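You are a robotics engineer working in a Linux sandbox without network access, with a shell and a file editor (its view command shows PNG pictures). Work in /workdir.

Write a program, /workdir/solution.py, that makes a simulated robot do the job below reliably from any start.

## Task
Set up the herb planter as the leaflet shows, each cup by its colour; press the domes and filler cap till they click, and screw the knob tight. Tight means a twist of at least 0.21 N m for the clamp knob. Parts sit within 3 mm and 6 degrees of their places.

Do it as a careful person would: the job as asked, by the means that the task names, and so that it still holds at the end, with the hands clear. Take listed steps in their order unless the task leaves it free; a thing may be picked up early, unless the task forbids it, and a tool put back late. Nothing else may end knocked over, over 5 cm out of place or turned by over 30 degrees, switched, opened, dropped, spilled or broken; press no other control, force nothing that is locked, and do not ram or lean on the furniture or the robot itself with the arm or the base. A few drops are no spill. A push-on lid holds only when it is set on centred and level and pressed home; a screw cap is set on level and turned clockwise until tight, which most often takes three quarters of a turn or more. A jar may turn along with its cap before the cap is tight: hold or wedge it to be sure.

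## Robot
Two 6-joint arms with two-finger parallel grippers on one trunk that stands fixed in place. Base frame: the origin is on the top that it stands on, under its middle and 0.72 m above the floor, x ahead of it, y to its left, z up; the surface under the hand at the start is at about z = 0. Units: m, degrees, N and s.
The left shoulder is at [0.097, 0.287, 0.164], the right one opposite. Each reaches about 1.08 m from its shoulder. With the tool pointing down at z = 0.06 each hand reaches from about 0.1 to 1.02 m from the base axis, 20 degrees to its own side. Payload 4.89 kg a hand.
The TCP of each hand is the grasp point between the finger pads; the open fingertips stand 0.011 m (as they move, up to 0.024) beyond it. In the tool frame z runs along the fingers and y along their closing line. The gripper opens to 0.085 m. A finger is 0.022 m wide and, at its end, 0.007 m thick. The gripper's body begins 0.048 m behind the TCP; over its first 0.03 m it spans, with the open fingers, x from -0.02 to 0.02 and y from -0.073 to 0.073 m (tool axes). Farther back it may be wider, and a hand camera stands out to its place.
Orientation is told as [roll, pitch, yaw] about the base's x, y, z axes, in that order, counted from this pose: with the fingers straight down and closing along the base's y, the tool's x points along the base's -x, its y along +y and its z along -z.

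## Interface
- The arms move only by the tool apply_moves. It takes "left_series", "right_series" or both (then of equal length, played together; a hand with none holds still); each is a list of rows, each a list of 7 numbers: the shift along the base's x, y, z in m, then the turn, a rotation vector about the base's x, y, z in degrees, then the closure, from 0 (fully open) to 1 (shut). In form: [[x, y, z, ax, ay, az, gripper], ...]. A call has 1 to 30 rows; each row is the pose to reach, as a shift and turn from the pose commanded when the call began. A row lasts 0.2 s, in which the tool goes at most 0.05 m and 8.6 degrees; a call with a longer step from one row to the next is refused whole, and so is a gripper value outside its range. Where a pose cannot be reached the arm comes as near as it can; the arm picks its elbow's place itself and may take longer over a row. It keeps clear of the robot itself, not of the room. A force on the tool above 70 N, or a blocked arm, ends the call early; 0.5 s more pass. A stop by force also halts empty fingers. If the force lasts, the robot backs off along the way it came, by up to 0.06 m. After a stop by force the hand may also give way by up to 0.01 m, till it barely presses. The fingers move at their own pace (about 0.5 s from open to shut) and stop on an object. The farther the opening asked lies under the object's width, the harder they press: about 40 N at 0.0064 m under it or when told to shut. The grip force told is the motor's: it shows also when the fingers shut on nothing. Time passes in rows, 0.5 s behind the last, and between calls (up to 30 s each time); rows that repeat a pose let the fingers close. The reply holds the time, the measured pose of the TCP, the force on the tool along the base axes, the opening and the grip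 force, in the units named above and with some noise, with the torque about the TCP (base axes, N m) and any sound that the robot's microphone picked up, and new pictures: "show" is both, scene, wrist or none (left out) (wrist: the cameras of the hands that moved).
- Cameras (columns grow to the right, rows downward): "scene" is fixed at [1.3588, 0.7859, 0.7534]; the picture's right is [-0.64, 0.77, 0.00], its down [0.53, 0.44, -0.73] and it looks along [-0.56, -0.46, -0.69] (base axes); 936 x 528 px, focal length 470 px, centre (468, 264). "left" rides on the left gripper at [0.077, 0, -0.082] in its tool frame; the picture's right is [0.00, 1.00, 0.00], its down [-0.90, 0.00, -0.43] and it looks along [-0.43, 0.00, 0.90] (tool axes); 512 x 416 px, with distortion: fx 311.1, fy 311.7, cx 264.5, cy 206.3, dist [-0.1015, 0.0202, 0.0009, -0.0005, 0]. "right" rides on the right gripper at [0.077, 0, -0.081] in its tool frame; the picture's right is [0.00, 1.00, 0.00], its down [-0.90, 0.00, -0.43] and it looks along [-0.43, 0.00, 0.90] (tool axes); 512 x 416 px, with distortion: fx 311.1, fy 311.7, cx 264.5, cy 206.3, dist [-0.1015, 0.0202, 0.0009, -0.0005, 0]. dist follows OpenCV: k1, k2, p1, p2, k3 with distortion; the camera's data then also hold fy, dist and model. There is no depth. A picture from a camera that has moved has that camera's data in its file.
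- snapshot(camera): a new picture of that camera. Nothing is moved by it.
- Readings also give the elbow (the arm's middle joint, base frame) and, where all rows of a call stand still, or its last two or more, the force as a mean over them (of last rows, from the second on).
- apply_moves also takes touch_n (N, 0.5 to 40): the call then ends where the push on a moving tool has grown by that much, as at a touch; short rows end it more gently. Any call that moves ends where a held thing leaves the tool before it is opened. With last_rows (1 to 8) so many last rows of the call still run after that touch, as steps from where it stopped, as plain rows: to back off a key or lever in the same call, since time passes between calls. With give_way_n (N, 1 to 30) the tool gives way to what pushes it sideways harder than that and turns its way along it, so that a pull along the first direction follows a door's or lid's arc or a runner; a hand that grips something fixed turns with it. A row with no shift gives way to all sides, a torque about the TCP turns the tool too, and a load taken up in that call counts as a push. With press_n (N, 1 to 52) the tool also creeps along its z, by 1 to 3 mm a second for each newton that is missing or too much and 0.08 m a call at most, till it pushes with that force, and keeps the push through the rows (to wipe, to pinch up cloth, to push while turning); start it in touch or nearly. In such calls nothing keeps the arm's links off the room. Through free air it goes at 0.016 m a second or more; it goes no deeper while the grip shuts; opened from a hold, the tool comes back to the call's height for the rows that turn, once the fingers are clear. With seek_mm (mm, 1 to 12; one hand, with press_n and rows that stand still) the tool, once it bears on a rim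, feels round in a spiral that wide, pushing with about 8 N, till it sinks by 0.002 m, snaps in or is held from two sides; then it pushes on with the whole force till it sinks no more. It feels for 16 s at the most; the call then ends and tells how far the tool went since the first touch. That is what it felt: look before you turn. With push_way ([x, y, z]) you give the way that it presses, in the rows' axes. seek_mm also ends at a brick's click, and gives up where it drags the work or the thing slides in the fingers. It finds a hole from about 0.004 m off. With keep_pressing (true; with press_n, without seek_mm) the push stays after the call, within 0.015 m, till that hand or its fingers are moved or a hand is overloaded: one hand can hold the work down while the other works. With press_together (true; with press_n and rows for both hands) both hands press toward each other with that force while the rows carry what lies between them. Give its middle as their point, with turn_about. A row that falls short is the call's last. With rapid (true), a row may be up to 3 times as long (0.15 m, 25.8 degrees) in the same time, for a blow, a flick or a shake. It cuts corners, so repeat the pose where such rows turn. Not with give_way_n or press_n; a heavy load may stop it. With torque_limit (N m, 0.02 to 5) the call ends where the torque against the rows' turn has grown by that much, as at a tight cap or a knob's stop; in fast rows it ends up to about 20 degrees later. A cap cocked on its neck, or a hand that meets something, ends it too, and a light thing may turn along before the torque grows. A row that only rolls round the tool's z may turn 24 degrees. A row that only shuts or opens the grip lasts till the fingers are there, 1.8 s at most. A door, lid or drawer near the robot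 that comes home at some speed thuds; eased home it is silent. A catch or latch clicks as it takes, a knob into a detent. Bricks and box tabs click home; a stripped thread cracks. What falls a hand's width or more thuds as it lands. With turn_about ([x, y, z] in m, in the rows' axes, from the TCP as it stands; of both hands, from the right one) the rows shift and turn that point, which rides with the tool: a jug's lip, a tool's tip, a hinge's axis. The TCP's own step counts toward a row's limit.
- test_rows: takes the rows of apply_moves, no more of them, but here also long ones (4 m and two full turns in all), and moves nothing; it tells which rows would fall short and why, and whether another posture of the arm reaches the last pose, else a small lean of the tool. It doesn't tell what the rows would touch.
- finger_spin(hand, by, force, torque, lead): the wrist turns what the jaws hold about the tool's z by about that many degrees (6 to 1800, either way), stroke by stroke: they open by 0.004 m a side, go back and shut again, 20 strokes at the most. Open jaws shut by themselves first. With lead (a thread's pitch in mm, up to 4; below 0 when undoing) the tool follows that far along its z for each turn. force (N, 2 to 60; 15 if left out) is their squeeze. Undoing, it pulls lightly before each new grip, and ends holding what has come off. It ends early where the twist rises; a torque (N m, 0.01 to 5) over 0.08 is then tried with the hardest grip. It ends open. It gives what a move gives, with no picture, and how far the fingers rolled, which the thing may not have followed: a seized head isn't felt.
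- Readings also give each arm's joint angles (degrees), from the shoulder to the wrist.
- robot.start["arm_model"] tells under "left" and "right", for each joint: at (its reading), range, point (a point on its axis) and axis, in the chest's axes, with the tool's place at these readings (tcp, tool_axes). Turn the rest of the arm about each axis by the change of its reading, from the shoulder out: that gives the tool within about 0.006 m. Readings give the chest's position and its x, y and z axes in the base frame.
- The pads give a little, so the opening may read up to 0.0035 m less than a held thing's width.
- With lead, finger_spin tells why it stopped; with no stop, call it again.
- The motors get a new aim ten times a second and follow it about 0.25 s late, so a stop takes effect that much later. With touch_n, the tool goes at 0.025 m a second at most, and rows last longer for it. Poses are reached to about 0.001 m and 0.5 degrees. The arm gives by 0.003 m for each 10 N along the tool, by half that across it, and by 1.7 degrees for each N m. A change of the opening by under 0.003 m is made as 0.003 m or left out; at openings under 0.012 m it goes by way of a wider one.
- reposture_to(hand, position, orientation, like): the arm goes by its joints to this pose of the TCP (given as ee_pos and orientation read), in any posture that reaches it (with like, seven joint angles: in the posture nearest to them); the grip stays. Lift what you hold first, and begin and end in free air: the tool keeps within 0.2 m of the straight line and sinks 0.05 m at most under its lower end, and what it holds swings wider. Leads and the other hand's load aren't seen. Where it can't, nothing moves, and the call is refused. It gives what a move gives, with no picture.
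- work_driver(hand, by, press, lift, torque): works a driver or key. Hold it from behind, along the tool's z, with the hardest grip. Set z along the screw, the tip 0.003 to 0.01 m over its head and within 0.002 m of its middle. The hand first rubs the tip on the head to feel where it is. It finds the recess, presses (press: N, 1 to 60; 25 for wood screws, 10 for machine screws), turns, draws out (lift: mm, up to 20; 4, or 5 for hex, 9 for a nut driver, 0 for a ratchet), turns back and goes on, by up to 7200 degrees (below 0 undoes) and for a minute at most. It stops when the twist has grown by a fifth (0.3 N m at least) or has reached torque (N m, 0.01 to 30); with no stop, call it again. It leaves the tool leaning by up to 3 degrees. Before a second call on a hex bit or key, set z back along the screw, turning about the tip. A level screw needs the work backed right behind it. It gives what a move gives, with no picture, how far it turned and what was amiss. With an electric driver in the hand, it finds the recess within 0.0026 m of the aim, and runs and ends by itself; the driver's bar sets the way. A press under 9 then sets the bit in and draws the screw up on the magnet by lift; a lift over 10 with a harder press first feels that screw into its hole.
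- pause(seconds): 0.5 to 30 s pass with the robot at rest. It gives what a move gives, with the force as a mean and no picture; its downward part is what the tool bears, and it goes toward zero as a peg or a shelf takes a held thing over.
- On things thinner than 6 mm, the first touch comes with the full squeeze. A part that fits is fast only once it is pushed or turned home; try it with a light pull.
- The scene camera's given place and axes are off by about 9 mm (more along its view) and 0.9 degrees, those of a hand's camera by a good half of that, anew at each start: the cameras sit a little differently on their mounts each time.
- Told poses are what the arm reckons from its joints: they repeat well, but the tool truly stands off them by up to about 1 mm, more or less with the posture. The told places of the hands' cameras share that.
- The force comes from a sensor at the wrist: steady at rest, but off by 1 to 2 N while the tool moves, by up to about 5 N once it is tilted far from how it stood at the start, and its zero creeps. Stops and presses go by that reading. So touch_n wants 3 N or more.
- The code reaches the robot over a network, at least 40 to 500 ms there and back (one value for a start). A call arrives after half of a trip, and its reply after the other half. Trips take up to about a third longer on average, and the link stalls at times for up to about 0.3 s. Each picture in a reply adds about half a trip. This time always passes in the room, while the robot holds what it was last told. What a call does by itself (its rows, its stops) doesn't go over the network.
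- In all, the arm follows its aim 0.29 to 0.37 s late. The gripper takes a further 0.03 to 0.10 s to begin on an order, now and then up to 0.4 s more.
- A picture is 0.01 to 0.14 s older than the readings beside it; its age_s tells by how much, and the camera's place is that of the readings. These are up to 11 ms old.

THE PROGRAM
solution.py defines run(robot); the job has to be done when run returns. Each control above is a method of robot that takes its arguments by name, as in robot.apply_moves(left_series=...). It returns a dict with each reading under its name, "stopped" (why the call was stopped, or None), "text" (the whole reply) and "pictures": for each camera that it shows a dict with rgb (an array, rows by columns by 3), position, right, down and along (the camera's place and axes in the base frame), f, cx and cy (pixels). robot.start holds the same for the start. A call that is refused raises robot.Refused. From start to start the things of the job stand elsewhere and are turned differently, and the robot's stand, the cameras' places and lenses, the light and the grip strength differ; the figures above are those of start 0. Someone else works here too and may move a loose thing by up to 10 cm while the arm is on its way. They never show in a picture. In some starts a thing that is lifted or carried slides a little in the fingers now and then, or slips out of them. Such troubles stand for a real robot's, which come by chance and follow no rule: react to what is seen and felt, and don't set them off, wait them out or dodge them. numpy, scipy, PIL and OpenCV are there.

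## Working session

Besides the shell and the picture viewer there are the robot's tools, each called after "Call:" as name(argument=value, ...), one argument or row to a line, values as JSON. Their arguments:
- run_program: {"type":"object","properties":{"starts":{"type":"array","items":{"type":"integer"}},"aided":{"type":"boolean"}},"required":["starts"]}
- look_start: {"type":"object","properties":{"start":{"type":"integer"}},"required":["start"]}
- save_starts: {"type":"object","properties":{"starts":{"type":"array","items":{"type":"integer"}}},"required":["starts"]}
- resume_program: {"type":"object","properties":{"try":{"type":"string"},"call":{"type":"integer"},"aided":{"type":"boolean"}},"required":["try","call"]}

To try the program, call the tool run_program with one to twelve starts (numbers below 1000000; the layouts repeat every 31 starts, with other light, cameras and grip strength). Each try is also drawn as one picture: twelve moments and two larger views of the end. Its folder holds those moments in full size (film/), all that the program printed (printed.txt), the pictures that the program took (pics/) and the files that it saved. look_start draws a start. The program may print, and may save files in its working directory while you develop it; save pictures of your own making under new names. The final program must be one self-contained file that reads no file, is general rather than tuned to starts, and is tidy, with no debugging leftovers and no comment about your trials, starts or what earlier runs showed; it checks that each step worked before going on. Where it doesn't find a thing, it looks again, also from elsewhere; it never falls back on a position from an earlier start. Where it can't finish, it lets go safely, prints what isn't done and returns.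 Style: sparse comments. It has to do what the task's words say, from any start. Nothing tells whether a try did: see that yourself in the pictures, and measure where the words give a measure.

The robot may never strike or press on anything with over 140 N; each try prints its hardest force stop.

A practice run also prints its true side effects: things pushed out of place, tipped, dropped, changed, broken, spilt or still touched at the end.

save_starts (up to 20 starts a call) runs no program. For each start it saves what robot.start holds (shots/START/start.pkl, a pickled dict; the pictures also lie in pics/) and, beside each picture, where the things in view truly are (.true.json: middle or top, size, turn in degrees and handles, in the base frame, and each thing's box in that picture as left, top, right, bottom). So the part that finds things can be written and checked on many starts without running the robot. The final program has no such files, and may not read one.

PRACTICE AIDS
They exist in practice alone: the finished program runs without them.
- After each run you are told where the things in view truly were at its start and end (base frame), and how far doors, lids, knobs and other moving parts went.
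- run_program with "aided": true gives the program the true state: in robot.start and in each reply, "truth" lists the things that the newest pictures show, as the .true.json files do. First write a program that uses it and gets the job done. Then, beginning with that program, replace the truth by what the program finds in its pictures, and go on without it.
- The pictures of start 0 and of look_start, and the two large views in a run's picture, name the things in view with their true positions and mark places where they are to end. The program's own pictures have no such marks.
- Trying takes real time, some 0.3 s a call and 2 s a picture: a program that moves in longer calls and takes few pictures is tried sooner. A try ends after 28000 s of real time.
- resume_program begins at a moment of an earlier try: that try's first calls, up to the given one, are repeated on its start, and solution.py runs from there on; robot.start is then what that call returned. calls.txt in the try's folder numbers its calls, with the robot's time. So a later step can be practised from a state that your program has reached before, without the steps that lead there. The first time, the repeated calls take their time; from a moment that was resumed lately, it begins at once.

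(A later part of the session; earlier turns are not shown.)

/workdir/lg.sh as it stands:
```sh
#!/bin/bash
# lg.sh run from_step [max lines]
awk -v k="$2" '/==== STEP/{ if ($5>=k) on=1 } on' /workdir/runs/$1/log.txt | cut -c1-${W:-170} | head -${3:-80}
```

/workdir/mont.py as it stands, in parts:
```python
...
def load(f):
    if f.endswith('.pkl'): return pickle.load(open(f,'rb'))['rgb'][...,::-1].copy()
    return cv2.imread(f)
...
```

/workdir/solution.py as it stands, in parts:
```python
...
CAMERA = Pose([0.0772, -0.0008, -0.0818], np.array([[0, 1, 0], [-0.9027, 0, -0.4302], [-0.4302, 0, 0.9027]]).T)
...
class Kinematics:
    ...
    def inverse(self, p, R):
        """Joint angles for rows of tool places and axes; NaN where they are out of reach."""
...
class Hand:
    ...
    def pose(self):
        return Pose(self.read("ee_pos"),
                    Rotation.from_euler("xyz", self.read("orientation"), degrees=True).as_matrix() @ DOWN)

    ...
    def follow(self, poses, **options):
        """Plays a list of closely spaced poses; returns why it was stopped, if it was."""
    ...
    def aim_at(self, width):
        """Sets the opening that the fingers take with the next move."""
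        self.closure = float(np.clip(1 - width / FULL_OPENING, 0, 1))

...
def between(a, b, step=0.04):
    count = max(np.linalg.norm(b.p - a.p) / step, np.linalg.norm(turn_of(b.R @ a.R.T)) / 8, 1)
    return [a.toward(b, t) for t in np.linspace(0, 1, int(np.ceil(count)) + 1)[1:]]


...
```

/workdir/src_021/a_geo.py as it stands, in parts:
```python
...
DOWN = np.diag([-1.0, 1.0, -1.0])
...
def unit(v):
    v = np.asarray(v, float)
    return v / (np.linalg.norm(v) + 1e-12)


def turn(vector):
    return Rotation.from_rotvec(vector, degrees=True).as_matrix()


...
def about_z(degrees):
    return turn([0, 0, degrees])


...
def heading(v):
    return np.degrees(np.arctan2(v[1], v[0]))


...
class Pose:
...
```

```bash
cd /workdir && sed -n 260,510p src/g_find.py
```

```text
        """The resting poses near a spot that best match where the pictures show the thing's colour."""
        shape = kind.shape
        cell = np.clip(shape.size / 22, 2.5 * MM, 12 * MM)
        half = 8 * cell + shape.radius + 3 * cell
        ground = kind.floor if kind.level else float(self.ground(spot[:2], skip=skip))
        levels = ground + np.arange(0, np.ptp(shape.corners[:, 2]) + (0 if kind.level else 0.03), cell) + cell / 2
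        xy = grid(spot, half, cell)
        near = [v for v in views if v.shows(spot + shape.corners[::7] - shape.middle).any()]
        volume = evidence(near, kind.tint, np.stack([with_height(xy, z) for z in levels], 2))
        corner = np.r_[xy[0, 0], levels[0]]
        shifts = with_height(grid((0, 0), 8, 1), 0).reshape(-1, 3).astype(int)
        found = []
        for k, rest in enumerate(rests):
            period = kind.period if abs(rest[2, 2]) > 0.99 else 360
            for yaw in np.arange(0, max(period, 1), 7.5 if shape.size > 0.1 else 15):
                pose = kind.lying(about_z(yaw) @ rest, *spot[:2], ground)
                means = []
                for probes in shape.probes(cell):
                    index = np.round((pose(probes) - corner) / cell).astype(int)
                    index[:, 2] = np.clip(index[:, 2], 0, len(levels) - 1)
                    means.append(volume[tuple(np.moveaxis(index + shifts[:, None], -1, 0))].mean(1))
                score = means[0] - 0.8 * means[1]
                found.append((score.max(), k, pose.shifted(shifts[score.argmax()] * cell)))
        distinct = []
        for score, k, pose in sorted(found, key=lambda f: -f[0]):
            rivals = [other for _, rest, other in distinct if rest == k]
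            if len(rivals) < (2 if len(rests) > 1 else 3) and all(apart(kind, pose, o)[1] > 40 for o in rivals):
                distinct.append((score, k, pose))
        return [(score, pose) for score, _, pose in distinct if not self.taken(kind, pose, skip)]

    def taken(self, kind, pose, skip=()):
        """Whether a known thing already fills this place."""
        points, others = pose(kind.shape.probes(3 * MM, 40)[0]), [t for t in self.things if t not in skip]
        return any(overlaps(Thing(kind, pose), thing) for thing in others) or any(
            np.mean(thing.kind.body.distance(thing.pose.local(points)) < 0.001) > 0.45
            for thing in others if kind.level or thing.kind.tint != "wood")

    def second_thoughts(self, thing, views, skip):
        """Where a fit is middling, tries the poses that look much alike."""
        kind, middle, poses = thing.kind, thing.shape.middle, []
        if kind.shape.size < 0.03 and 0.3 < thing.score < 0.8:
            poses = [Pose(thing.middle, about_z(yaw) @ rest) @ Pose(-middle)
                     for rest in kind.rests for yaw in range(0, 360, 30 if rest[2, 0] ** 2 > 0.5 else 360)]
        elif kind.name == "pump" and 0.25 < thing.score < 0.7:
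            body, level = 0.017 * Z, thing.pose.R[:, np.abs(thing.pose.R[2, :2]).argmin()]
            poses = [Pose(thing.pose(body), about_z(heading(level) + yaw) @ rest) @ Pose(-body)
                     for rest in kind.rests for yaw in range(0, 360, 90)]
        elif kind.name == "post" and thing.score < 0.7 and thing.pose.tilt > 60:
            poses = [thing.pose @ Pose(middle + shift * Z, turn(flip * X)) @ Pose(-middle)
                     for shift in np.arange(-0.06, 0.061, 0.008) for flip in (0, 180)]
        elif kind.name == "leaflet" and thing.score < 0.55:
            starts = [thing.pose @ Pose(shift * Y, about_z(yaw)) for shift in (0, 0.04, -0.04) for yaw in (0, 10, -10)]
            poses = [fit(views, LEAFLET, start, [20, 20, 0.4, 0, 0, 8], (40, 28, 20, 14, 9), "white")[0]
                     for start in starts]
        return max([thing] + [self.refine(kind, pose, views, skip) for pose in poses], key=lambda t: t.score)

    def examine(self, kind, views, spot, guesses, skip):
        """The best fit among first guesses; where that is poor, among leaning and shifted ones too."""
        large = kind.shape.size > 0.1

        def best(poses, *others):
            reaches = (14, 9, 6, 4, 3, 2) if large else (6, 4, 3, 2)
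            fits = [self.refine(kind, pose, views, skip, 10 if large else 5, reaches) for pose in poses]
            return max(fits + list(others), key=lambda t: t.score)

        thing = best([pose for score, pose in guesses if score > 0.55 * guesses[0][0]])
        thing = self.second_thoughts(thing, views, skip)
        if thing.score < 0.6 and guesses[0][0] > 0.15:
            if large:
                poses = [thing.pose @ Pose(kind.shape.size / 8 * d) for d in (0 * X, X, -X, Y, -Y)]
                poses.append(thing.pose @ Pose(2 * kind.shape.solids[0][0].mean(0) * [1, 1, 0], about_z(180)))
            else:
                leans = [turn([0, tilt, 0]) for tilt in (18, 45, 135)]
                poses = [thing.pose] + [pose for _, pose in self.guesses(kind, views, spot, leans, skip)[:3]]
            thing = best(poses, thing)
        return thing

    def bars(self, views, centre, reach):
        """Poses of a lying shaft where the pictures, laid flat, show a bright bar."""
        xy, cells = grid(centre, reach, 0.004), with_height(grid((0, 0), 22, 1), 0)
        ground, yaws, ridges = self.ground(xy), range(0, 180, 4), []
        tops = with_height(xy, ground + 0.02)
        bright = evidence(views, "metal", tops) + 4 * evidence(views, "light", tops)
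        for along, across, _ in (np.moveaxis(cells @ about_z(yaw), -1, 0) for yaw in yaws):
            lines = [(np.abs(along) < 20) & (np.abs(across - offset) < 1.1) for offset in (0, 4, -4)]
            middle, *sides = (cv2.filter2D(bright, -1, line / line.sum()) for line in lines)
            ridges.append(middle - np.maximum(*sides))
        ridge, yaw = np.max(ridges, 0), np.take(yaws, np.argmax(ridges, 0))
        peaks = (ridge == ndimage.maximum_filter(ridge, 15)) & (self.inset(xy) > -0.02)
        found = sorted(zip(-ridge[peaks], yaw[peaks], *xy[peaks].T, ground[peaks]))
        return [SHAFT.lying(about_z(yaw) @ SHAFT.rests[1], *place) for _, yaw, *place in found[:10]]

    def search_post(self, views, centre, reach, skip):
        """The best match for the post, which has no colour of its own: first its shaft is found, then its ends."""
        def shaft(thing):
            return stripe(views, thing.pose, self.blockers(thing.middle, POST.radius, views, skip))

        poses = self.bars(views, centre, reach) + [pose for spot in self.spots(SHAFT, views, centre, reach, 6, skip)
                                                   for _, pose in self.guesses(SHAFT, views, spot, [np.eye(3)], skip)]
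        fits = sorted((self.refine(SHAFT, pose, views, skip, 10, (14, 9, 6, 4, 3)) for pose in poses), key=shaft)
        posts = [self.second_thoughts(self.refine(KINDS["post"], t.pose, views, skip), views, skip) for t in fits[-3:]]
        for post in posts:
            post.score *= min(0.3 + shaft(post), 1)
        return [post for post in sorted(posts, key=lambda t: -t.score)[:1] if post.score > 0.45]

    def search(self, kind, views, centre, reach, count=1, skip=()):
        """The best matches for a kind of thing among those not yet known."""
        if kind.name == "post":
            return self.post_in_holder(views, skip) or self.search_post(views, centre, reach, skip)
        options = [(spot, self.guesses(kind, views, spot, kind.rests, skip))
                   for spot in self.spots(kind, views, centre, reach, count + 5, skip)]
        options = sorted([o for o in options if o[1]], key=lambda o: -o[1][0][0])
        found = []
        for spot, guesses in options:
            sure = sum(thing.score > 0.55 for thing in found) >= count
            if guesses[0][0] < (0.7 * options[count - 1][1][0][0] if sure else 0.08):
                break
            if any(t.score > 0.55 and spread(t.middle, guesses[0][1](kind.shape.middle)) < 0.015 for t in found):
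                continue
            thing = self.examine(kind, views, spot, guesses, skip)
            twins = [t for t in found if overlaps(t, thing)]
            if not self.taken(kind, thing.pose, skip) and all(t.score < thing.score for t in twins):
                found = [t for t in found if t not in twins] + [thing]
        return sorted([t for t in found if t.score > 0.25], key=lambda thing: -thing.score)[:count]

    def well_seen(self, thing, views):
        return max(view.shows(thing.pose(thing.shape.outline)).mean() for view in views) > 0.6

    def planter(self):
        return [thing for thing in self.things if thing.home or thing.name == "tank"]

    def anchor(self):
        """The part by which the planter is followed."""
        return next((thing for thing in self.things if thing.kind is SEATED_DECK), self.one("tank"))

    def put(self, thing, pose):
        """Gives a thing a new pose; the tank and the parts in it move as one."""
        motion = pose @ thing.pose.inv
        motion.R = turn(turn_of(motion.R))
        for other in self.planter() if thing in self.planter() else [thing]:
            other.pose = motion @ other.pose

    def track(self, thing, views):
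        """Finds a thing again, where it was or, in the newest picture, nearby."""
        found = self.refine(thing.kind, thing.pose, views, [thing], reaches=(9, 6, 4, 3, 2, 2))
        found = self.second_thoughts(found, views, [thing])
        if found.score < 0.5:
            skip = self.planter() if thing in self.planter() else [thing]
            others = self.search(thing.kind, views if thing.kind.level else views[-1:], thing.middle, 0.15, 1, skip)
            note("track", thing.name, f"{found.score:.2f}", [((t.middle - thing.middle) / MM, round(t.pose.tilt), round(float(t.score), 2)) for t in others])  # dev
            needed = max(found.score + 0.2, 0.5) if thing.kind.level else max(found.score + 0.1, 0.38)
            found = next((t for t in others if t.score > needed), found)
        if found.score < 0.25 or any(overlaps(found, other) for other in self.things if other is not thing):
            return False
        if thing.kind is SEATED_DECK and abs(wrap(found.pose.yaw - thing.pose.yaw)) > 90:
            found.pose = found.pose @ Pose(R=about_z(180))
        self.put(thing, found.pose)
        thing.score = found.score
        return True

    def refit(self, thing, views, slack, reaches=(6, 4, 3, 2, 2), **options):
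        """Fits a part of the planter about its known pose; returns the pose and how well the pictures confirm it."""
        blockers = self.blockers(thing.middle, thing.shape.radius, views, [thing])
        return fit(views, thing.shape, thing.pose, slack, reaches, thing.kind.edge_tint, blockers, **options)

    def fix_planter(self, views):
        """Refits the planter, which may have been nudged; tells whether it is there."""
        for part in dict.fromkeys([self.anchor(), self.one("tank")]):
            fits = []
            for play, reaches in ((1.5, (3,)), (1.5, (9, 6, 4, 3)), (6, (20, 14, 9, 6, 4, 3))):
                if play < 6 or max(score for _, score in fits) < 0.55:
                    fits.append(self.refit(part, views, [play, play, 0.6, 0, 0, play / 1.5], (*reaches, 2, 2)))
            pose, score = max(fits, key=lambda f: f[1])
            note("anchor", part.name, (pose.p - part.pose.p) / MM, f"{wrap(pose.yaw - part.pose.yaw):.2f} {score:.2f}")  # dev
            if score > 0.42:
                self.put(part, Pose([*pose.p[:2], part.pose.p[2]], pose.R))
                return True
        return False

    def fix_host(self, seat, views):
        """Refits the planter, and then the part of it that has this seat; tells whether it is there."""
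        host, found = self.one(seat.host), self.fix_planter(views)
        if host is self.anchor():
            return found
        mouth = (host.pose @ seat.place)(seat.depth * Z)
        if host.name == "post":
            pose, own = max((self.refit(host, views, [0.4, 0.4, 0.2, 1, 1, 2], (reach, 6, 4, 3, 2, 2), focus=mouth,
                                        pivot=host.pose(0.02 * Z)) for reach in (6, 11, 18)), key=lambda f: f[1])
        else:
            pose, own = self.refit(host, views, [0.8, 0.8, 0.1, 0, 0, 0], (7, 5, 3, 2, 2),
                                   focus=mouth if host.name == "tank" else None)
        note("host", host.name, ((pose @ seat.place)(seat.depth * Z) - mouth) / MM, f"{wrap(pose.yaw - host.pose.yaw):.2f} {own:.2f}")  # dev
        if own > 0.35:
            host.pose = pose
        return found or own > 0.5

    def post_in_holder(self, views, skip):
        """The post, if the pictures show its edges over the stand's holder; that also tells the stand's way round."""
        options = []
        for stand in self.all("stand"):
            for quarter in range(4):
                start = stand.pose @ Pose(R=about_z(90 * quarter))
                board = self.examine(stand.kind, views, start.p, [(1, start)], [stand, *skip]).pose
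                start = board @ at(*POST_HOLDER)
                pose, edges = fit(self.best_views(views, KINDS["post"], start, [stand, *skip]), POST, start,
                                  [2, 2, 0.4, 1.5, 1.5, 3], (6, 4, 3, 2), blockers=[(STAND, board)], pivot=start.p)
                options.append((edges, quarter, pose, board))
                if edges > 0.5:
                    break
            edges, _, pose, board = max(options)
            if edges > (0.3 if len(views) > 3 else 0.5):
                stand.pose = board
                return [Thing(KINDS["post"], pose, edges)]
        return []

    def complete(self, views, names):
        """Looks through the pictures for the things of these kinds that aren't known yet."""
        for kind in (KINDS[name] for name in names):
            missing = kind.count - len(self.all(kind.name))
            if missing:
                self.things += self.search(kind, views, self.centre, self.reach, missing)
            if kind.name == "leaflet":
                for view in views:
                    self.hide_leaflet(view)

    def hide_leaflet(self, view):
        for leaflet in self.all("leaflet"):
            face = leaflet.pose(np.mgrid[-0.211:0.2111:12j, 0:1:9j].reshape(2, -1).T @ [X, LEAFLET_TOP])
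            face = face[view.pose.local(face)[:, 2] > 0.04]
            if len(face) > 2:
                mask = np.zeros_like(view.clear)
                view.cover(cv2.fillConvexPoly(mask, cv2.convexHull(np.int32(view.project(face))), 1), 0)

    def height_error(self, views):
        """How much too high the pictures put the large things that stand on the table."""
        errors = [fit(self.best_views(views, t.kind, t.pose, [t]), t.shape, t.pose, [4, 4, 6, 0, 0, 2],
                      (6, 4, 3, 2, 2), t.kind.tint)[0].p[2] for t in self.all("tank") + self.all("tray")]
        return np.mean(errors or [0])


def apart(kind, a, b):
    """Distance and angle between two poses of a thing, as far as its symmetry lets one tell."""
    middle = kind.shape.middle
    if kind.period == 0:
        return np.linalg.norm(a(middle) - b(middle)), angle_between(a.axis, b.axis)
    angles = [np.linalg.norm(turn_of(a.R.T @ b.R @ about_z(spin))) for spin in range(0, 360, kind.period)]
    return np.linalg.norm(a(middle) - b(middle)), min(angles)
```

```bash
cd /workdir && W=150 ./lg.sh 021_start236 13 50; cat runs/021_start236/printed.txt | cut -c1-400 | head -20; cat lk.py; cat sh.sh
```

```text
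343 715s ==== STEP 13 dome cpu 57
345 720s sight dome [0.3 0.2 0. ] tilt 0 score 0.61
347 723s sight dome [-0.1  0.2 -0. ] tilt 0 score 0.65
351 732s grip dome tilt 45 direct False w 41.2/42.8 [-0.2 -0.1 -0.1] [1.3 1.  1.2] 6.7
352 734s resting [13]
354 739s hold dome [-0.  -0.   0.1] 0.36
356 744s stopped touch
356 744s aside dome [710.2 605.    0. ] tilt 0 tool 45 [-0.1  0.3 -0.5]
360 752s sight dome [-0.  -1.1  0.4] tilt 0 score 0.60
362 754s sight dome [-0.3 -0.3  0. ] tilt 0 score 0.66
365 762s grip dome tilt 8 direct True w 41.6/42.8 [-0.1  0.1  0.4] [-0.3  0.8  0.5] 9.3
368 769s hold dome [-0.3 -0.  -0.1] 0.56
368 769s anchor deck [0.1 0.4 0.1] 0.07 0.85
368 769s host purple [-0.2  0.  -0. ] -0.00 0.51
371 772s hold dome [-0.1  0.  -0.1] 0.64
371 772s anchor deck [ 0.2 -0.1  0. ] -0.02 0.84
371 772s host purple [-0.3 -0.  -0. ] -0.00 0.56
373 780s stopped touch
373 780s down dome left 1.1 [ 0.3 -0. ] [-0.2  1.6  0.5] [-23.  -2.   2.] 12.3
379 793s stopped touch
379 793s top left [ 0.2 -0.7  1.4] [0.4 0.8 1.3]
380 795s heard: snap
380 795s press 30 left [ 0.4 -0.9  0.1] heard: snap [-6.5  1.4 29.5]
381 797s ==== STEP 14 stick cpu 60
383 803s sight stick [-0.5 -0.8 -0.1] tilt 84 score 0.90
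385 811s sight stick [0.3 0.1 0. ] tilt 84 score 0.90
388 823s grip stick tilt 6 direct False w 7.6/8.0 [-0.5  0.9 -0.2] [-0.5  0.8  0.4] 38.6
389 824s resting [251, 254, 272, 232, 79]
391 833s hold stick [-0.1  0.1  0. ] -0.0 0.71 [-0.3  0.1  0.5] 0.1 0.74
393 838s stopped touch
393 838s aside stick [738.9 163.4   3.6] tilt 84 tool 6 [ 0.8  0.3 -0.1]
398 849s sight stick [-0.3  0.4  0.1] tilt 84 score 0.87
400 852s sight stick [-0.1 -0.1  0. ] tilt 84 score 0.90
402 859s stopped touch
409 870s MISHAP advance Mishap something is in the way of the stick 
412 876s sight stick [-0.4  0.2 -0. ] tilt 84 score 0.86
414 880s sight stick [ 0.  -0.1  0. ] tilt 84 score 0.90
416 886s stopped touch
423 898s MISHAP advance Mishap something is in the way of the stick 
426 905s sight stick [-0.4  0.2  0. ] tilt 84 score 0.86
428 910s sight stick [ 0.1 -0.1  0. ] tilt 84 score 0.90
431 920s stopped touch
438 932s MISHAP advance Mishap something is in the way of the stick 
441 938s sight stick [ 0.1  0.1 -0. ] tilt 84 score 0.88
443 944s sight stick [-0.3 -0.1  0.1] tilt 84 score 0.87
447 955s grip stick tilt 2 direct False w 17.2/17.4 [ 0.4 -0.2 -0.8] [0.1 1.5 0.5] 38.5
448 957s resting [214, 255, 71]
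450 962s hold stick [ 0.  -0.1 -0.1] 0.0 0.78 [ 0.1  0.1 -0.5] 0.4 0.79
452 967s stopped touch
452 967s aside stick [788.9 188.4   3.6] tilt 84 tool 1 [-0.2 -0.1  0.3]
Not done: cap, post, lamp, knob
exec(open('dev.py').read())
def load_look(run,n):
    d=pickle.load(open(f'runs/{run}/looks/{n:03d}.pkl','rb')); s=d['state']
    v=View(d['pic'],Pose(*s['mount']),s['grey']); T=Pose(d['ee'],d['R']); v.cover(fingers(d['w']).silhouette(v,T),4)
    W=World(np.array([.06,.42,.164])); W.edges=s['edges']
    for nm,p,R,sc,home in s['things']:
        t=Thing(SEATED_DECK if nm=='deck' and home else KINDS[nm],Pose(p,R),sc); t.home=home; W.things.append(t)
    held=None
    if s['held']: held=(W.things[s['held'][0]],Pose(*s['held'][1])); held[0].pose=T@held[1]
    return v,W,T,held
def looks(run): return sorted(int(os.path.basename(f)[:-4]) for f in glob.glob(f'runs/{run}/looks/*.pkl'))
if __name__=='__main__':
    ims=[];lab=[]; zoom=float(sys.argv[1]); cols=int(sys.argv[2])
    for a in sys.argv[3:]:
        run,ns,*names=a.split(':')
        for n in ns.split(','):
            n=min(looks(run),key=lambda k:abs(k-int(n))); v,W,T,held=load_look(run,n)
            items=[(t.shape,t.pose) for t in W.things if (t.name in names[0].split(',') if names else True) and v.shows(t.pose(t.shape.outline)).mean()>.05]
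            ims.append(draw(v,items,zoom=zoom,crop=False)); lab.append(f'{run[-7:]} {n}')
    mont('v/m.png',ims,cols,1,lab)
#!/bin/bash
# sh.sh run from_call to_call [width]
awk -v a=$2 -v b=$3 '$1>=a && $1<=b' /workdir/runs/$1/log.txt | cut -c1-${4:-170}
```

```bash
cd /workdir && python lk.py 0.8 4 021_start236:383,391,398,400,405,407,409,412,414,428,443,458:tank,deck,stick; sed -n 381,410p runs/021_start236/calls.txt | cut -c1-140
```

```text
381 797.3 s apply_moves
382 803.3 s apply_moves
383 803.6 s snapshot
384 811.3 s apply_moves
385 811.5 s snapshot
386 817.3 s apply_moves
387 821.5 s apply_moves
388 822.8 s apply_moves
389 824.5 s apply_moves
390 833.3 s apply_moves
391 833.6 s snapshot
392 834.9 s apply_moves
393 838.4 s apply_moves
394 839.7 s apply_moves
395 841.7 s apply_moves
396 847.8 s apply_moves
397 849.0 s apply_moves
398 849.3 s snapshot
399 852.4 s apply_moves
400 852.7 s snapshot
401 854.6 s apply_moves
402 858.7 s apply_moves
403 860.8 s apply_moves
404 863.8 s apply_moves
405 864.1 s snapshot
406 866.7 s apply_moves
407 866.9 s snapshot
408 870.2 s apply_moves
409 870.6 s snapshot
410 873.1 s apply_moves
```

View /workdir/v/m.png

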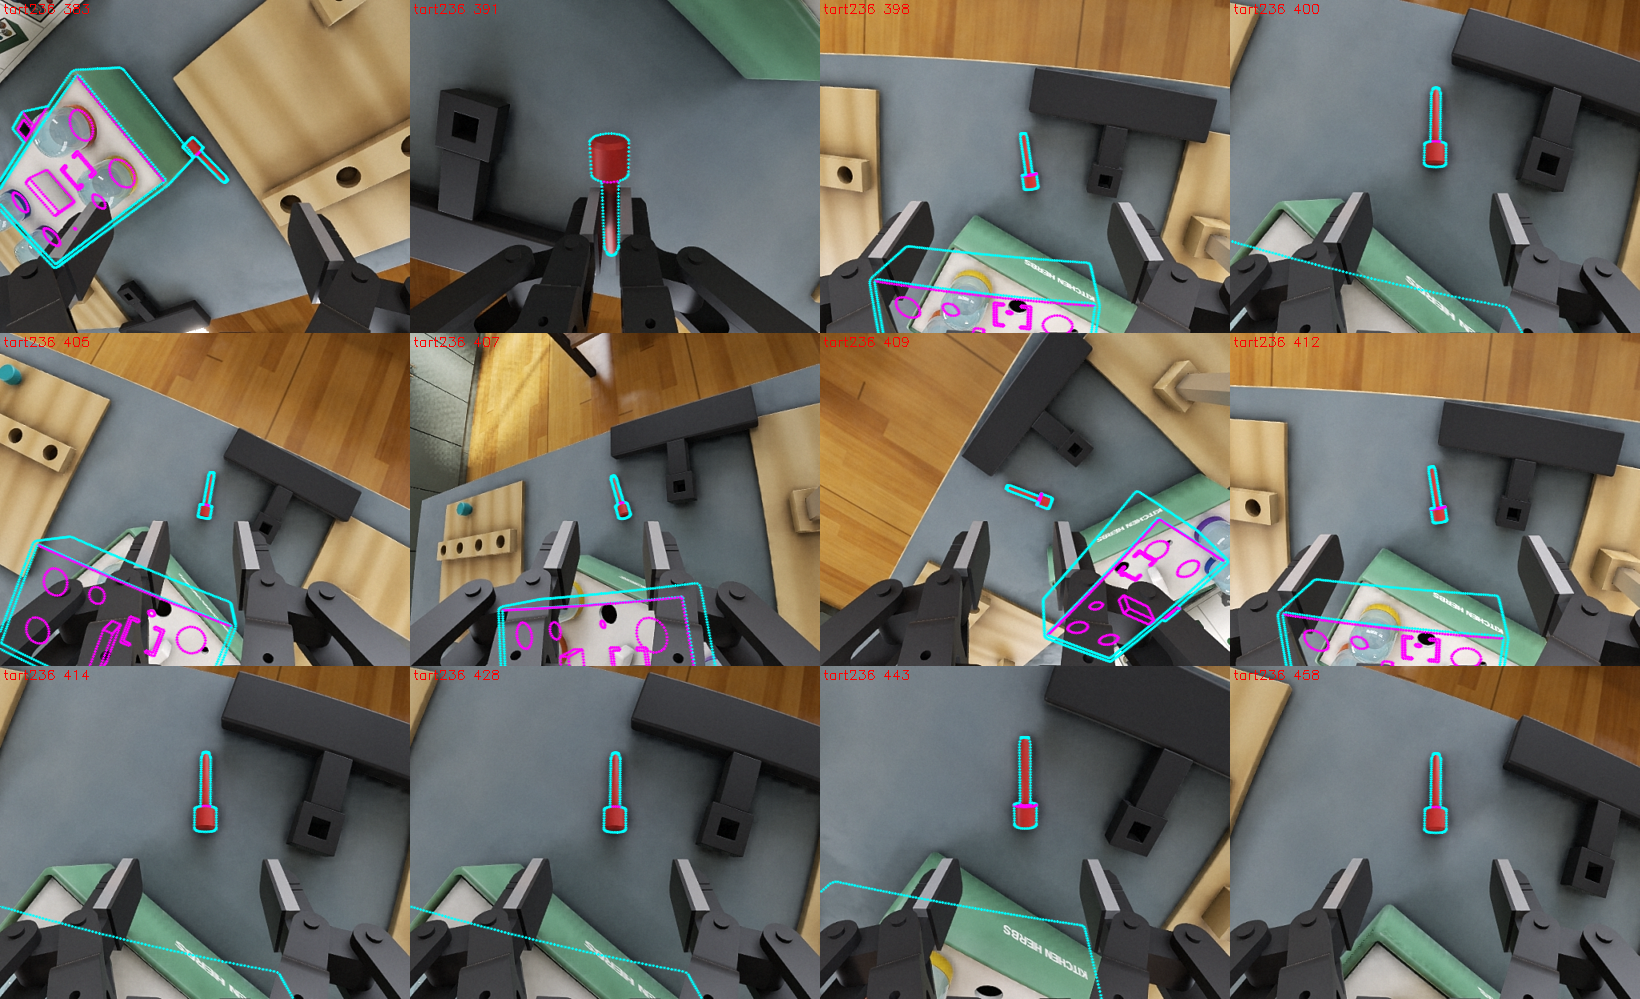

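```bash
cd /workdir && grep -n "MISHAP" runs/019_start205/log.txt | head -8 | cut -c1-140; cat v/probe.py | head -50; cat runs/020_start205/log.txt | tail -25 | cut -c1-170
```

```text
194:359 628s MISHAP advance Mishap the dome isn't gripped well 
233:429 758s MISHAP advance Mishap something is in the way of the stick 
237:443 778s MISHAP advance Mishap something is in the way of the stick 
241:457 799s MISHAP advance Mishap something is in the way of the stick 
245:471 820s MISHAP advance Mishap something is in the way of the stick 
249:485 843s MISHAP advance Mishap something is in the way of the stick 
253:501 869s MISHAP advance Mishap something is in the way of the stick 
257:515 893s MISHAP advance Mishap something is in the way of the stick 

def note(*a): print(*a)
def run(robot):
    import pickle
    np.set_printoptions(precision=2, suppress=True, linewidth=200)
    robot.start.setdefault("arm_model", pickle.load(open("/workdir/arm_model.pkl", "rb")))
    hand = Hand(robot, "left"); hand.aim_at(0.0334)
    print(hand.read("joint angles"), hand.read("elbow"), hand.width, hand.read("force"), hand.read("moment"))
    start = hand.pose
    hand.follow([start] * 3); f0, m0 = hand.read("force"), hand.read("moment")
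    for d in np.arange(3, 80, 3):
        hand.follow([start @ Pose(d * MM * Z)] * 3)
        f, m = (hand.read("force") - f0) @ start.R, (hand.read("moment") - m0) @ start.R
        print(d, start.local(hand.pose.p) / MM, f, m, np.cross(f, m) / (f @ f + 1e-9) / MM, hand.said[:80])
    robot.snapshot(camera="scene"); robot.snapshot(camera="left")cat: runs/020_start205/log.txt: No such file or directory
```

```bash
cd /workdir && ./sh.sh 019_start205 385 430 150; python lk.py 0.8 4 019_start205:403,411,418,420,425,427,429,432:tank,deck,stick 021_start236:385:tank,stick; tail -28 runs/020_start205/printed.txt | cut -c1-150
```

```text
385 677s hold dome [-0.1 -0.  -0.1] -0.0 0.41 [-0.4 -0.1 -0.2] -1.4 0.42
385 677s hold search dome [-0.4 -0.1 -0.2] -1.4 0.42
385 677s anchor deck [0.1 0.5 0. ] 0.11 0.78
385 677s host purple [ 0.1 -0.1 -0. ] 0.00 0.70
388 680s hold dome [ 0.  -0.1 -0.1] 0.0 0.38 [ 0.3 -0.2 -0.9] -0.1 0.44
388 680s hold search dome [ 0.3 -0.2 -1. ] -0.6 0.44
388 680s anchor deck [ 0. -0. -0.] -0.05 0.71
388 680s host purple [ 0.1 -0.  -0. ] 0.00 0.69
393 691s stopped touch
393 691s down dome left 1.1 [ 0.3 -0.4] [ 1.2 -0.2  1.6] [-3. 15.  1.] 11.7
396 694s confirm dome [0.2 0.2 0.1] tilt 0.1 yaw 0.0 0.63
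400 700s stopped touch
400 700s top left [ 0.1 -0.6  1.6] [ 0.5 -0.5  0.7]
401 703s heard: snap
401 703s press 30 left [ 0.5 -0.5  0.1] heard: snap [-4.4  0.5 28.5]
402 704s ==== STEP 14 stick cpu 84
404 708s sight stick [ 1.4  0.5 -0. ] tilt 84 score 0.87
406 715s sight stick [-0.2 -0.3  0.1] tilt 84 score 0.87
409 725s grip stick tilt 13 direct False w 7.6/8.0 [-0.1 -0.  -0.3] [ 2.1 -0.3  1.3] 32.6
410 727s resting [197, 224, 273, 60]
412 733s hold stick [-0.5 -0.3 -0.3] 0.3 0.72 [-0.7 -0.3 -0.2] 0.4 0.74
414 737s stopped touch
414 737s aside stick [813.7 263.5   3.6] tilt 84 tool 14 [0.5 0.1 0.1]
418 742s sight stick [ 0.   0.3 -0.1] tilt 84 score 0.83
420 745s sight stick [ 0.1 -0.1  0. ] tilt 84 score 0.80
422 749s stopped touch
429 758s MISHAP advance Mishap something is in the way of the stick 
[ -9.9  25.2   0.  112.  162.5  70.1 144.5] [0.24 0.44 0.55] 0.0331 [ 0.   0.1 -0.8] [-0.06 -0.05 -0.01]
3 [0.28 0.33 3.  ] [-0.04  0.1  -0.26] [-0.01  0.01 -0.  ] [10.62 21.63  6.66] 
6 [-0.76 -0.36  6.12] [ 0.    0.68 -0.35] [ 0.1  -0.01  0.  ] [  -6.13  -57.97 -113.69] 
9 [0.41 0.47 9.08] [-0.31  0.1   0.16] [-0.    0.03 -0.03] [-60.25 -63.27 -73.78] 
12 [ 0.24 -0.33 11.56] [-0.42 -0.43  0.21] [-0.06  0.06 -0.03] [  -2.81  -59.73 -131.09] 
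15 [ 0.08 -0.07 14.75] [ 0.01  0.17 -0.93] [ 0.    0.01 -0.02] [ 1.28 -3.03 -0.53] 
18 [-0.12 -0.06 18.4 ] [ 0.37 -0.06 -0.01] [-0.02 -0.06 -0.01] [   2.36   31.04 -158.12] 
21 [-0.06  0.21 20.79] [-0.23  0.49 -0.85] [ 0.05  0.02 -0.02] [  5.26 -44.56 -27.19] 
24 [ 0.13  0.37 23.73] [-0.28 -0.01 -0.65] [-0.03  0.03 -0.02] [ 43.96  30.71 -19.7 ] 
27 [ 0.8   0.07 26.27] [ 0.62  0.16 -3.03] [ 0.02 -0.19 -0.02] [-59.99  -5.3  -12.62] 
30 [ 0.95  0.15 27.65] [ 2.86  2.19 -9.04] [ 0.3  -0.65 -0.09] [-64.32 -26.13 -26.69] 
33 [ 1.06 -0.17 28.89] [  6.55   2.72 -18.17] [ 0.48 -1.45 -0.09] [-69.74 -21.55 -28.39] 
36 [ 1.82  0.5  31.49] [ 11.06   4.69 -25.72] [ 0.8  -2.24 -0.11] [-72.2  -23.91 -35.41] 
39 [ 2.66 -0.32 33.18] [ 18.91   5.68 -37.32] [ 1.04 -3.47 -0.06] [-72.93 -21.12 -40.16] 
42 [-7.06  0.7  59.28] [ 2.01  4.49 -2.03] [ 0.53 -0.32 -0.2 ] [ -55.36  -23.56 -106.78] 
45 [-0.19 -1.18 45.41] [-0.45  1.13  0.43] [ 0.11  0.06 -0.  ] [-17.11  28.4  -92.02] 
48 [ 0.61 -0.02 48.26] [-0.11  0.96 -0.3 ] [ 0.12  0.01 -0.01] [  -3.15  -36.65 -115.13] 
51 [-0.48 -0.33 51.  ] [ 0.01  0.6  -0.46] [ 0.06 -0.   -0.01] [-13.13 -47.46 -61.98] 
54 [ 0.24  0.75 53.45] [-1.49 -0.21 -0.69] [-0.06  0.2  -0.02] [  51.19    1.96 -111.34] 
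57 [-0.2  -0.61 57.06] [-0.03  0.14 -0.02] [-0.01 -0.03 -0.02] [-137.09  -18.62   91.43] 
60 [-0.14  0.43 60.75] [ 0.07  0.32 -0.42] [ 0.03 -0.01 -0.01] [-23.4  -34.8  -30.86] 
63 [ 0.02 -0.39 62.02] [ 0.3   0.36 -0.52] [ 0.02 -0.05 -0.01] [-65.04 -18.7  -50.  ] 
66 [ 0.57 -0.03 66.36] [-0.15  0.66 -0.79] [ 0.09  0.   -0.  ] [  0.62 -64.32 -53.81] 
69 [-0.65  0.91 69.37] [-0.67  0.42 -0.65] [ 0.06  0.07 -0.01] [ 37.98 -42.28 -66.25] 
72 [ 0.23 -0.5  71.44] [-0.19 -0.3  -0.24] [-0.06  0.02 -0.  ] [  35.42   79.86 -128.1 ] 
75 [ 0.92 -0.35 72.46] [ 0.28  1.63 -7.23] [ 0.21 -0.35 -0.06] [-48.17 -27.93  -8.15] 
78 [ 0.52 -0.28 73.63] [  0.03   1.67 -18.22] [ 0.25 -0.89 -0.05] [-48.41 -13.82  -1.33] 
```

View /workdir/v/m.png

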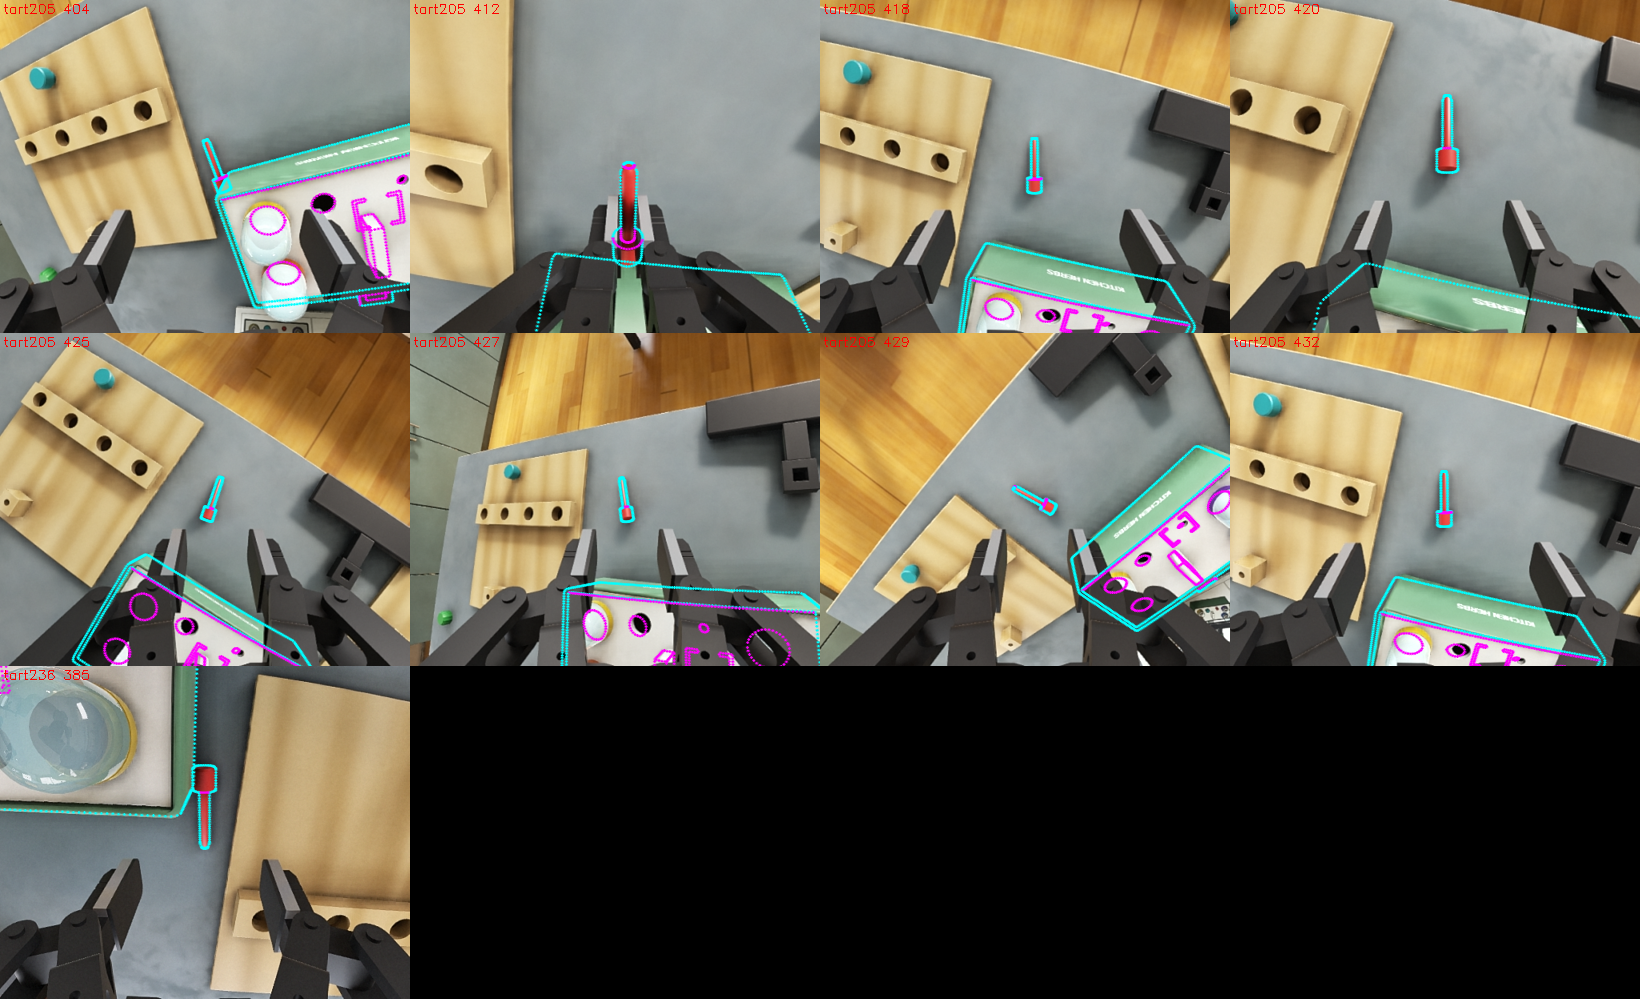

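```bash
cd /workdir && grep -n "def \|^class " src/a_geo.py src/b_shape.py src/d_fit.py src/f_see.py | cut -c1-150; cat > v/probe2.py <<'EOF'

def note(*a): print(*a)
def run(robot):
    import pickle
    robot.start.setdefault("arm_model", pickle.load(open("/workdir/arm_model.pkl", "rb")))
    left, right = Hand(robot, "left"), Hand(robot, "right")
    P = np.array([0.80, 0.10, 0.30])
    left.follow(between(left.pose, Pose(P, DOWN)) + [Pose(P, DOWN)])
    right.reading = left.reading
    d = unit((P - right.arm.base) * [1, 1, 0])
    eye = P + 0.10 * Z - 0.33 * d
    R = about_z(heading(d)) @ turn([0, -65, 0]) @ DOWN
    goal = Pose(eye - R @ CAMERA.p, R)
    print(right.arm.inverse(goal.p, goal.R))
    print(right.follow(between(right.pose, goal) + [goal] * 2), right.pose.p - goal.p)
    out = []
    for width, yaws in ((0.03, range(-180, 180, 30)), (0.06, (150, 120, 90, 60, 30))):
        left.aim_at(width)
        for yaw in yaws:
            left.reading = right.reading if not out else left.reading
            g = Pose(P, about_z(heading(d) + yaw) @ DOWN)
            if not out: left.follow(between(left.pose, Pose(P, about_z(-70) @ DOWN)))
            print(yaw, left.follow(between(left.pose, g) + [g] * 3))
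            out.append((robot.snapshot(camera="right")["pictures"]["right"], left.pose.p, left.pose.R, left.width, left.joints))
    pickle.dump(out, open("shots.pkl", "wb"))
EOF
cat src/[a-e]*.py v/probe2.py > solution.py; head -3 runs/021_start236/calls.txt
```

```text
src/a_geo.py:27:def unit(v):
src/a_geo.py:32:def turn(vector):
src/a_geo.py:36:def turn_of(matrix):
src/a_geo.py:40:def about_z(degrees):
src/a_geo.py:44:def angle_between(a, b):
src/a_geo.py:48:def align(a, b):
src/a_geo.py:56:def heading(v):
src/a_geo.py:60:def wrap(degrees, period=360):
src/a_geo.py:64:def spread(a, b):
src/a_geo.py:68:class Pose:
src/a_geo.py:69:    def __init__(self, p=(0, 0, 0), R=np.eye(3)):
src/a_geo.py:72:    def __matmul__(self, other):
src/a_geo.py:75:    def __call__(self, points):
src/a_geo.py:78:    def local(self, points):
src/a_geo.py:81:    def shifted(self, d):
src/a_geo.py:84:    def turned(self, vector, pivot):
src/a_geo.py:87:    def nudged(self, step):
src/a_geo.py:90:    def toward(self, other, t):
src/a_geo.py:94:    def inv(self):
src/a_geo.py:98:    def axis(self):
src/a_geo.py:102:    def yaw(self):
src/a_geo.py:106:    def tilt(self):
src/a_geo.py:110:class View:
src/a_geo.py:113:    def __init__(self, picture, mount=None, grey=None):
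src/a_geo.py:124:    def cover(self, mask, margin):
src/a_geo.py:127:    def tint(self, name):
src/a_geo.py:133:    def excess(self, name, inside, outside):
src/a_geo.py:135:        def more(tint):
src/a_geo.py:142:    def shows(self, points, blockers=()):
src/a_geo.py:148:    def pixels(self, local):
src/a_geo.py:158:    def project(self, points):
src/a_geo.py:161:    def rays(self, uv):
src/a_geo.py:170:def sample(image, uv):
src/a_geo.py:179:def band(values, low, high, soft):
src/a_geo.py:183:def tints(rgb, grey):
src/b_shape.py:5:def rectangle(x0, x1, y0, y1, z):
src/b_shape.py:9:def circle(radius, z, x=0.0, y=0.0, n=36):
src/b_shape.py:14:def box(x0, x1, y0, y1, z0, z1):
src/b_shape.py:18:def rounded(x0, x1, y0, y1, z0, z1, r):
src/b_shape.py:27:def square(half, z0, z1, x=0.0, y=0.0):
src/b_shape.py:31:def lathe(*profile, x=0.0, y=0.0):
src/b_shape.py:35:class Shape:
src/b_shape.py:41:    def __init__(self, solids, marks=(), step=3.0, most=999, holes=(), mouth=None, clear=False):
src/b_shape.py:80:    def counts(lengths):
src/b_shape.py:83:    def distance(self, points):
src/b_shape.py:87:    def probes(self, depth, count=110):
src/b_shape.py:94:    def crossings(self, points, eye):
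src/b_shape.py:108:    def visible(self, eye):
src/b_shape.py:129:    def silhouette(self, view, pose, scale=1.0, origin=(0, 0), size=None):
src/d_fit.py:5:def match_edges(view, shape, pose, reach, tint=None, blockers=(), focus=None):
src/d_fit.py:41:def edge_misses(view, shape, pose, match):
src/d_fit.py:46:def solve(misses, weights, slack, pull, scale):
src/d_fit.py:57:def fit(views, shape, start, slack, reaches=(9, 6, 4, 3, 2, 2), tint=None, blockers=(), axes=np.eye(3), pivot=None,
src/d_fit.py:67:    def placed(step):
src/d_fit.py:76:        def misses(d):
src/f_see.py:5:def landmarks(view, sift):
src/f_see.py:13:def calibrate(views):
src/f_see.py:22:    def misses(x):
src/f_see.py:35:def table_grey(views):
1 1.1 s apply_moves
2 4.7 s apply_moves
3 6.6 s apply_moves
```

Call:
resume_program(
  try="021_start236",
  call=2,
)

```text
start 236: the program ran to its end; ended at 62 s after 37 calls; force stops 0; side effects: none; picture: runs/022_start236/film.png
truly, at the start (base frame, m): planter tank middle [0.574, 0.356, 0.04], turned 48.0 degrees; water pump middle [0.927, 0.267, 0.033], turned -83.0 degrees; planter deck middle [0.305, 0.131, 0.023], turned -51.0 degrees; purple pod cup middle [0.888, 0.524, 0.036], turned 45.0 degrees; seed pellet middle [0.66, 0.212, 0.031], turned 121.0 degrees; yellow pod cup middle [0.695, 0.551, 0.018], turned 54.0 degrees; seed pellet middle [0.895, 0.423, 0.039], turned 45.0 degrees; orange pod cup middle [0.719, 0.767, 0.028], turned 70.0 degrees; seed pellet middle [0.941, 0.47, 0.039], turned 45.0 degrees; blue pod cup middle [0.833, 0.451, 0.036], turned -135.0 degrees; seed pellet middle [1.067, 0.398, 0.031], turned 140.0 degrees; level stick middle [0.742, 0.395, 0.007], turned 53.0 degrees; lamp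 post middle [0.527, 0.07, 0.108], turned 36.0 degrees; grow lamp middle [0.674, 0.08, 0.013], turned 45.0 degrees; clear dome middle [0.707, 0.254, 0.018], turned 8.0 degrees; clear dome middle [1.124, 0.568, 0.018], turned -139.0 degrees
truly, at the end (base frame, m): planter tank middle [0.574, 0.356, 0.04], turned 48.0 degrees; water pump middle [0.927, 0.267, 0.033], turned -83.0 degrees; planter deck middle [0.305, 0.131, 0.023], turned -51.0 degrees; purple pod cup middle [0.888, 0.524, 0.036], turned 45.0 degrees; seed pellet middle [0.66, 0.212, 0.031], turned 121.0 degrees; yellow pod cup middle [0.695, 0.551, 0.018], turned 54.0 degrees; seed pellet middle [0.895, 0.423, 0.039], turned 45.0 degrees; orange pod cup middle [0.719, 0.767, 0.028], turned 70.0 degrees; seed pellet middle [0.941, 0.47, 0.039], turned 45.0 degrees; blue pod cup middle [0.833, 0.451, 0.036], turned -135.0 degrees; seed pellet middle [1.067, 0.398, 0.031], turned 140.0 degrees; level stick middle [0.742, 0.395, 0.007], turned 53.0 degrees; lamp post middle [0.527, 0.07, 0.108], turned 36.0 degrees; grow lamp middle [0.674, 0.08, 0.013], turned 45.0 degrees; clear dome middle [0.707, 0.254, 0.018], turned 8.0 degrees; clear dome middle [1.124, 0.568, 0.018], turned -139.0 degrees
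[[ 18.33078178   4.30133462 106.61363091 174.94766846  74.83897967
   -7.25886139]]
None [-3.04892423e-04  1.18356347e-04 -9.67873488e-05]
-180 None
-150 None
-120 None
-90 None
-60 None
-30 None
0 None
30 None
60 None
90 None
120 None
150 None
150 None
120 None
90 None
60 None
30 None
```

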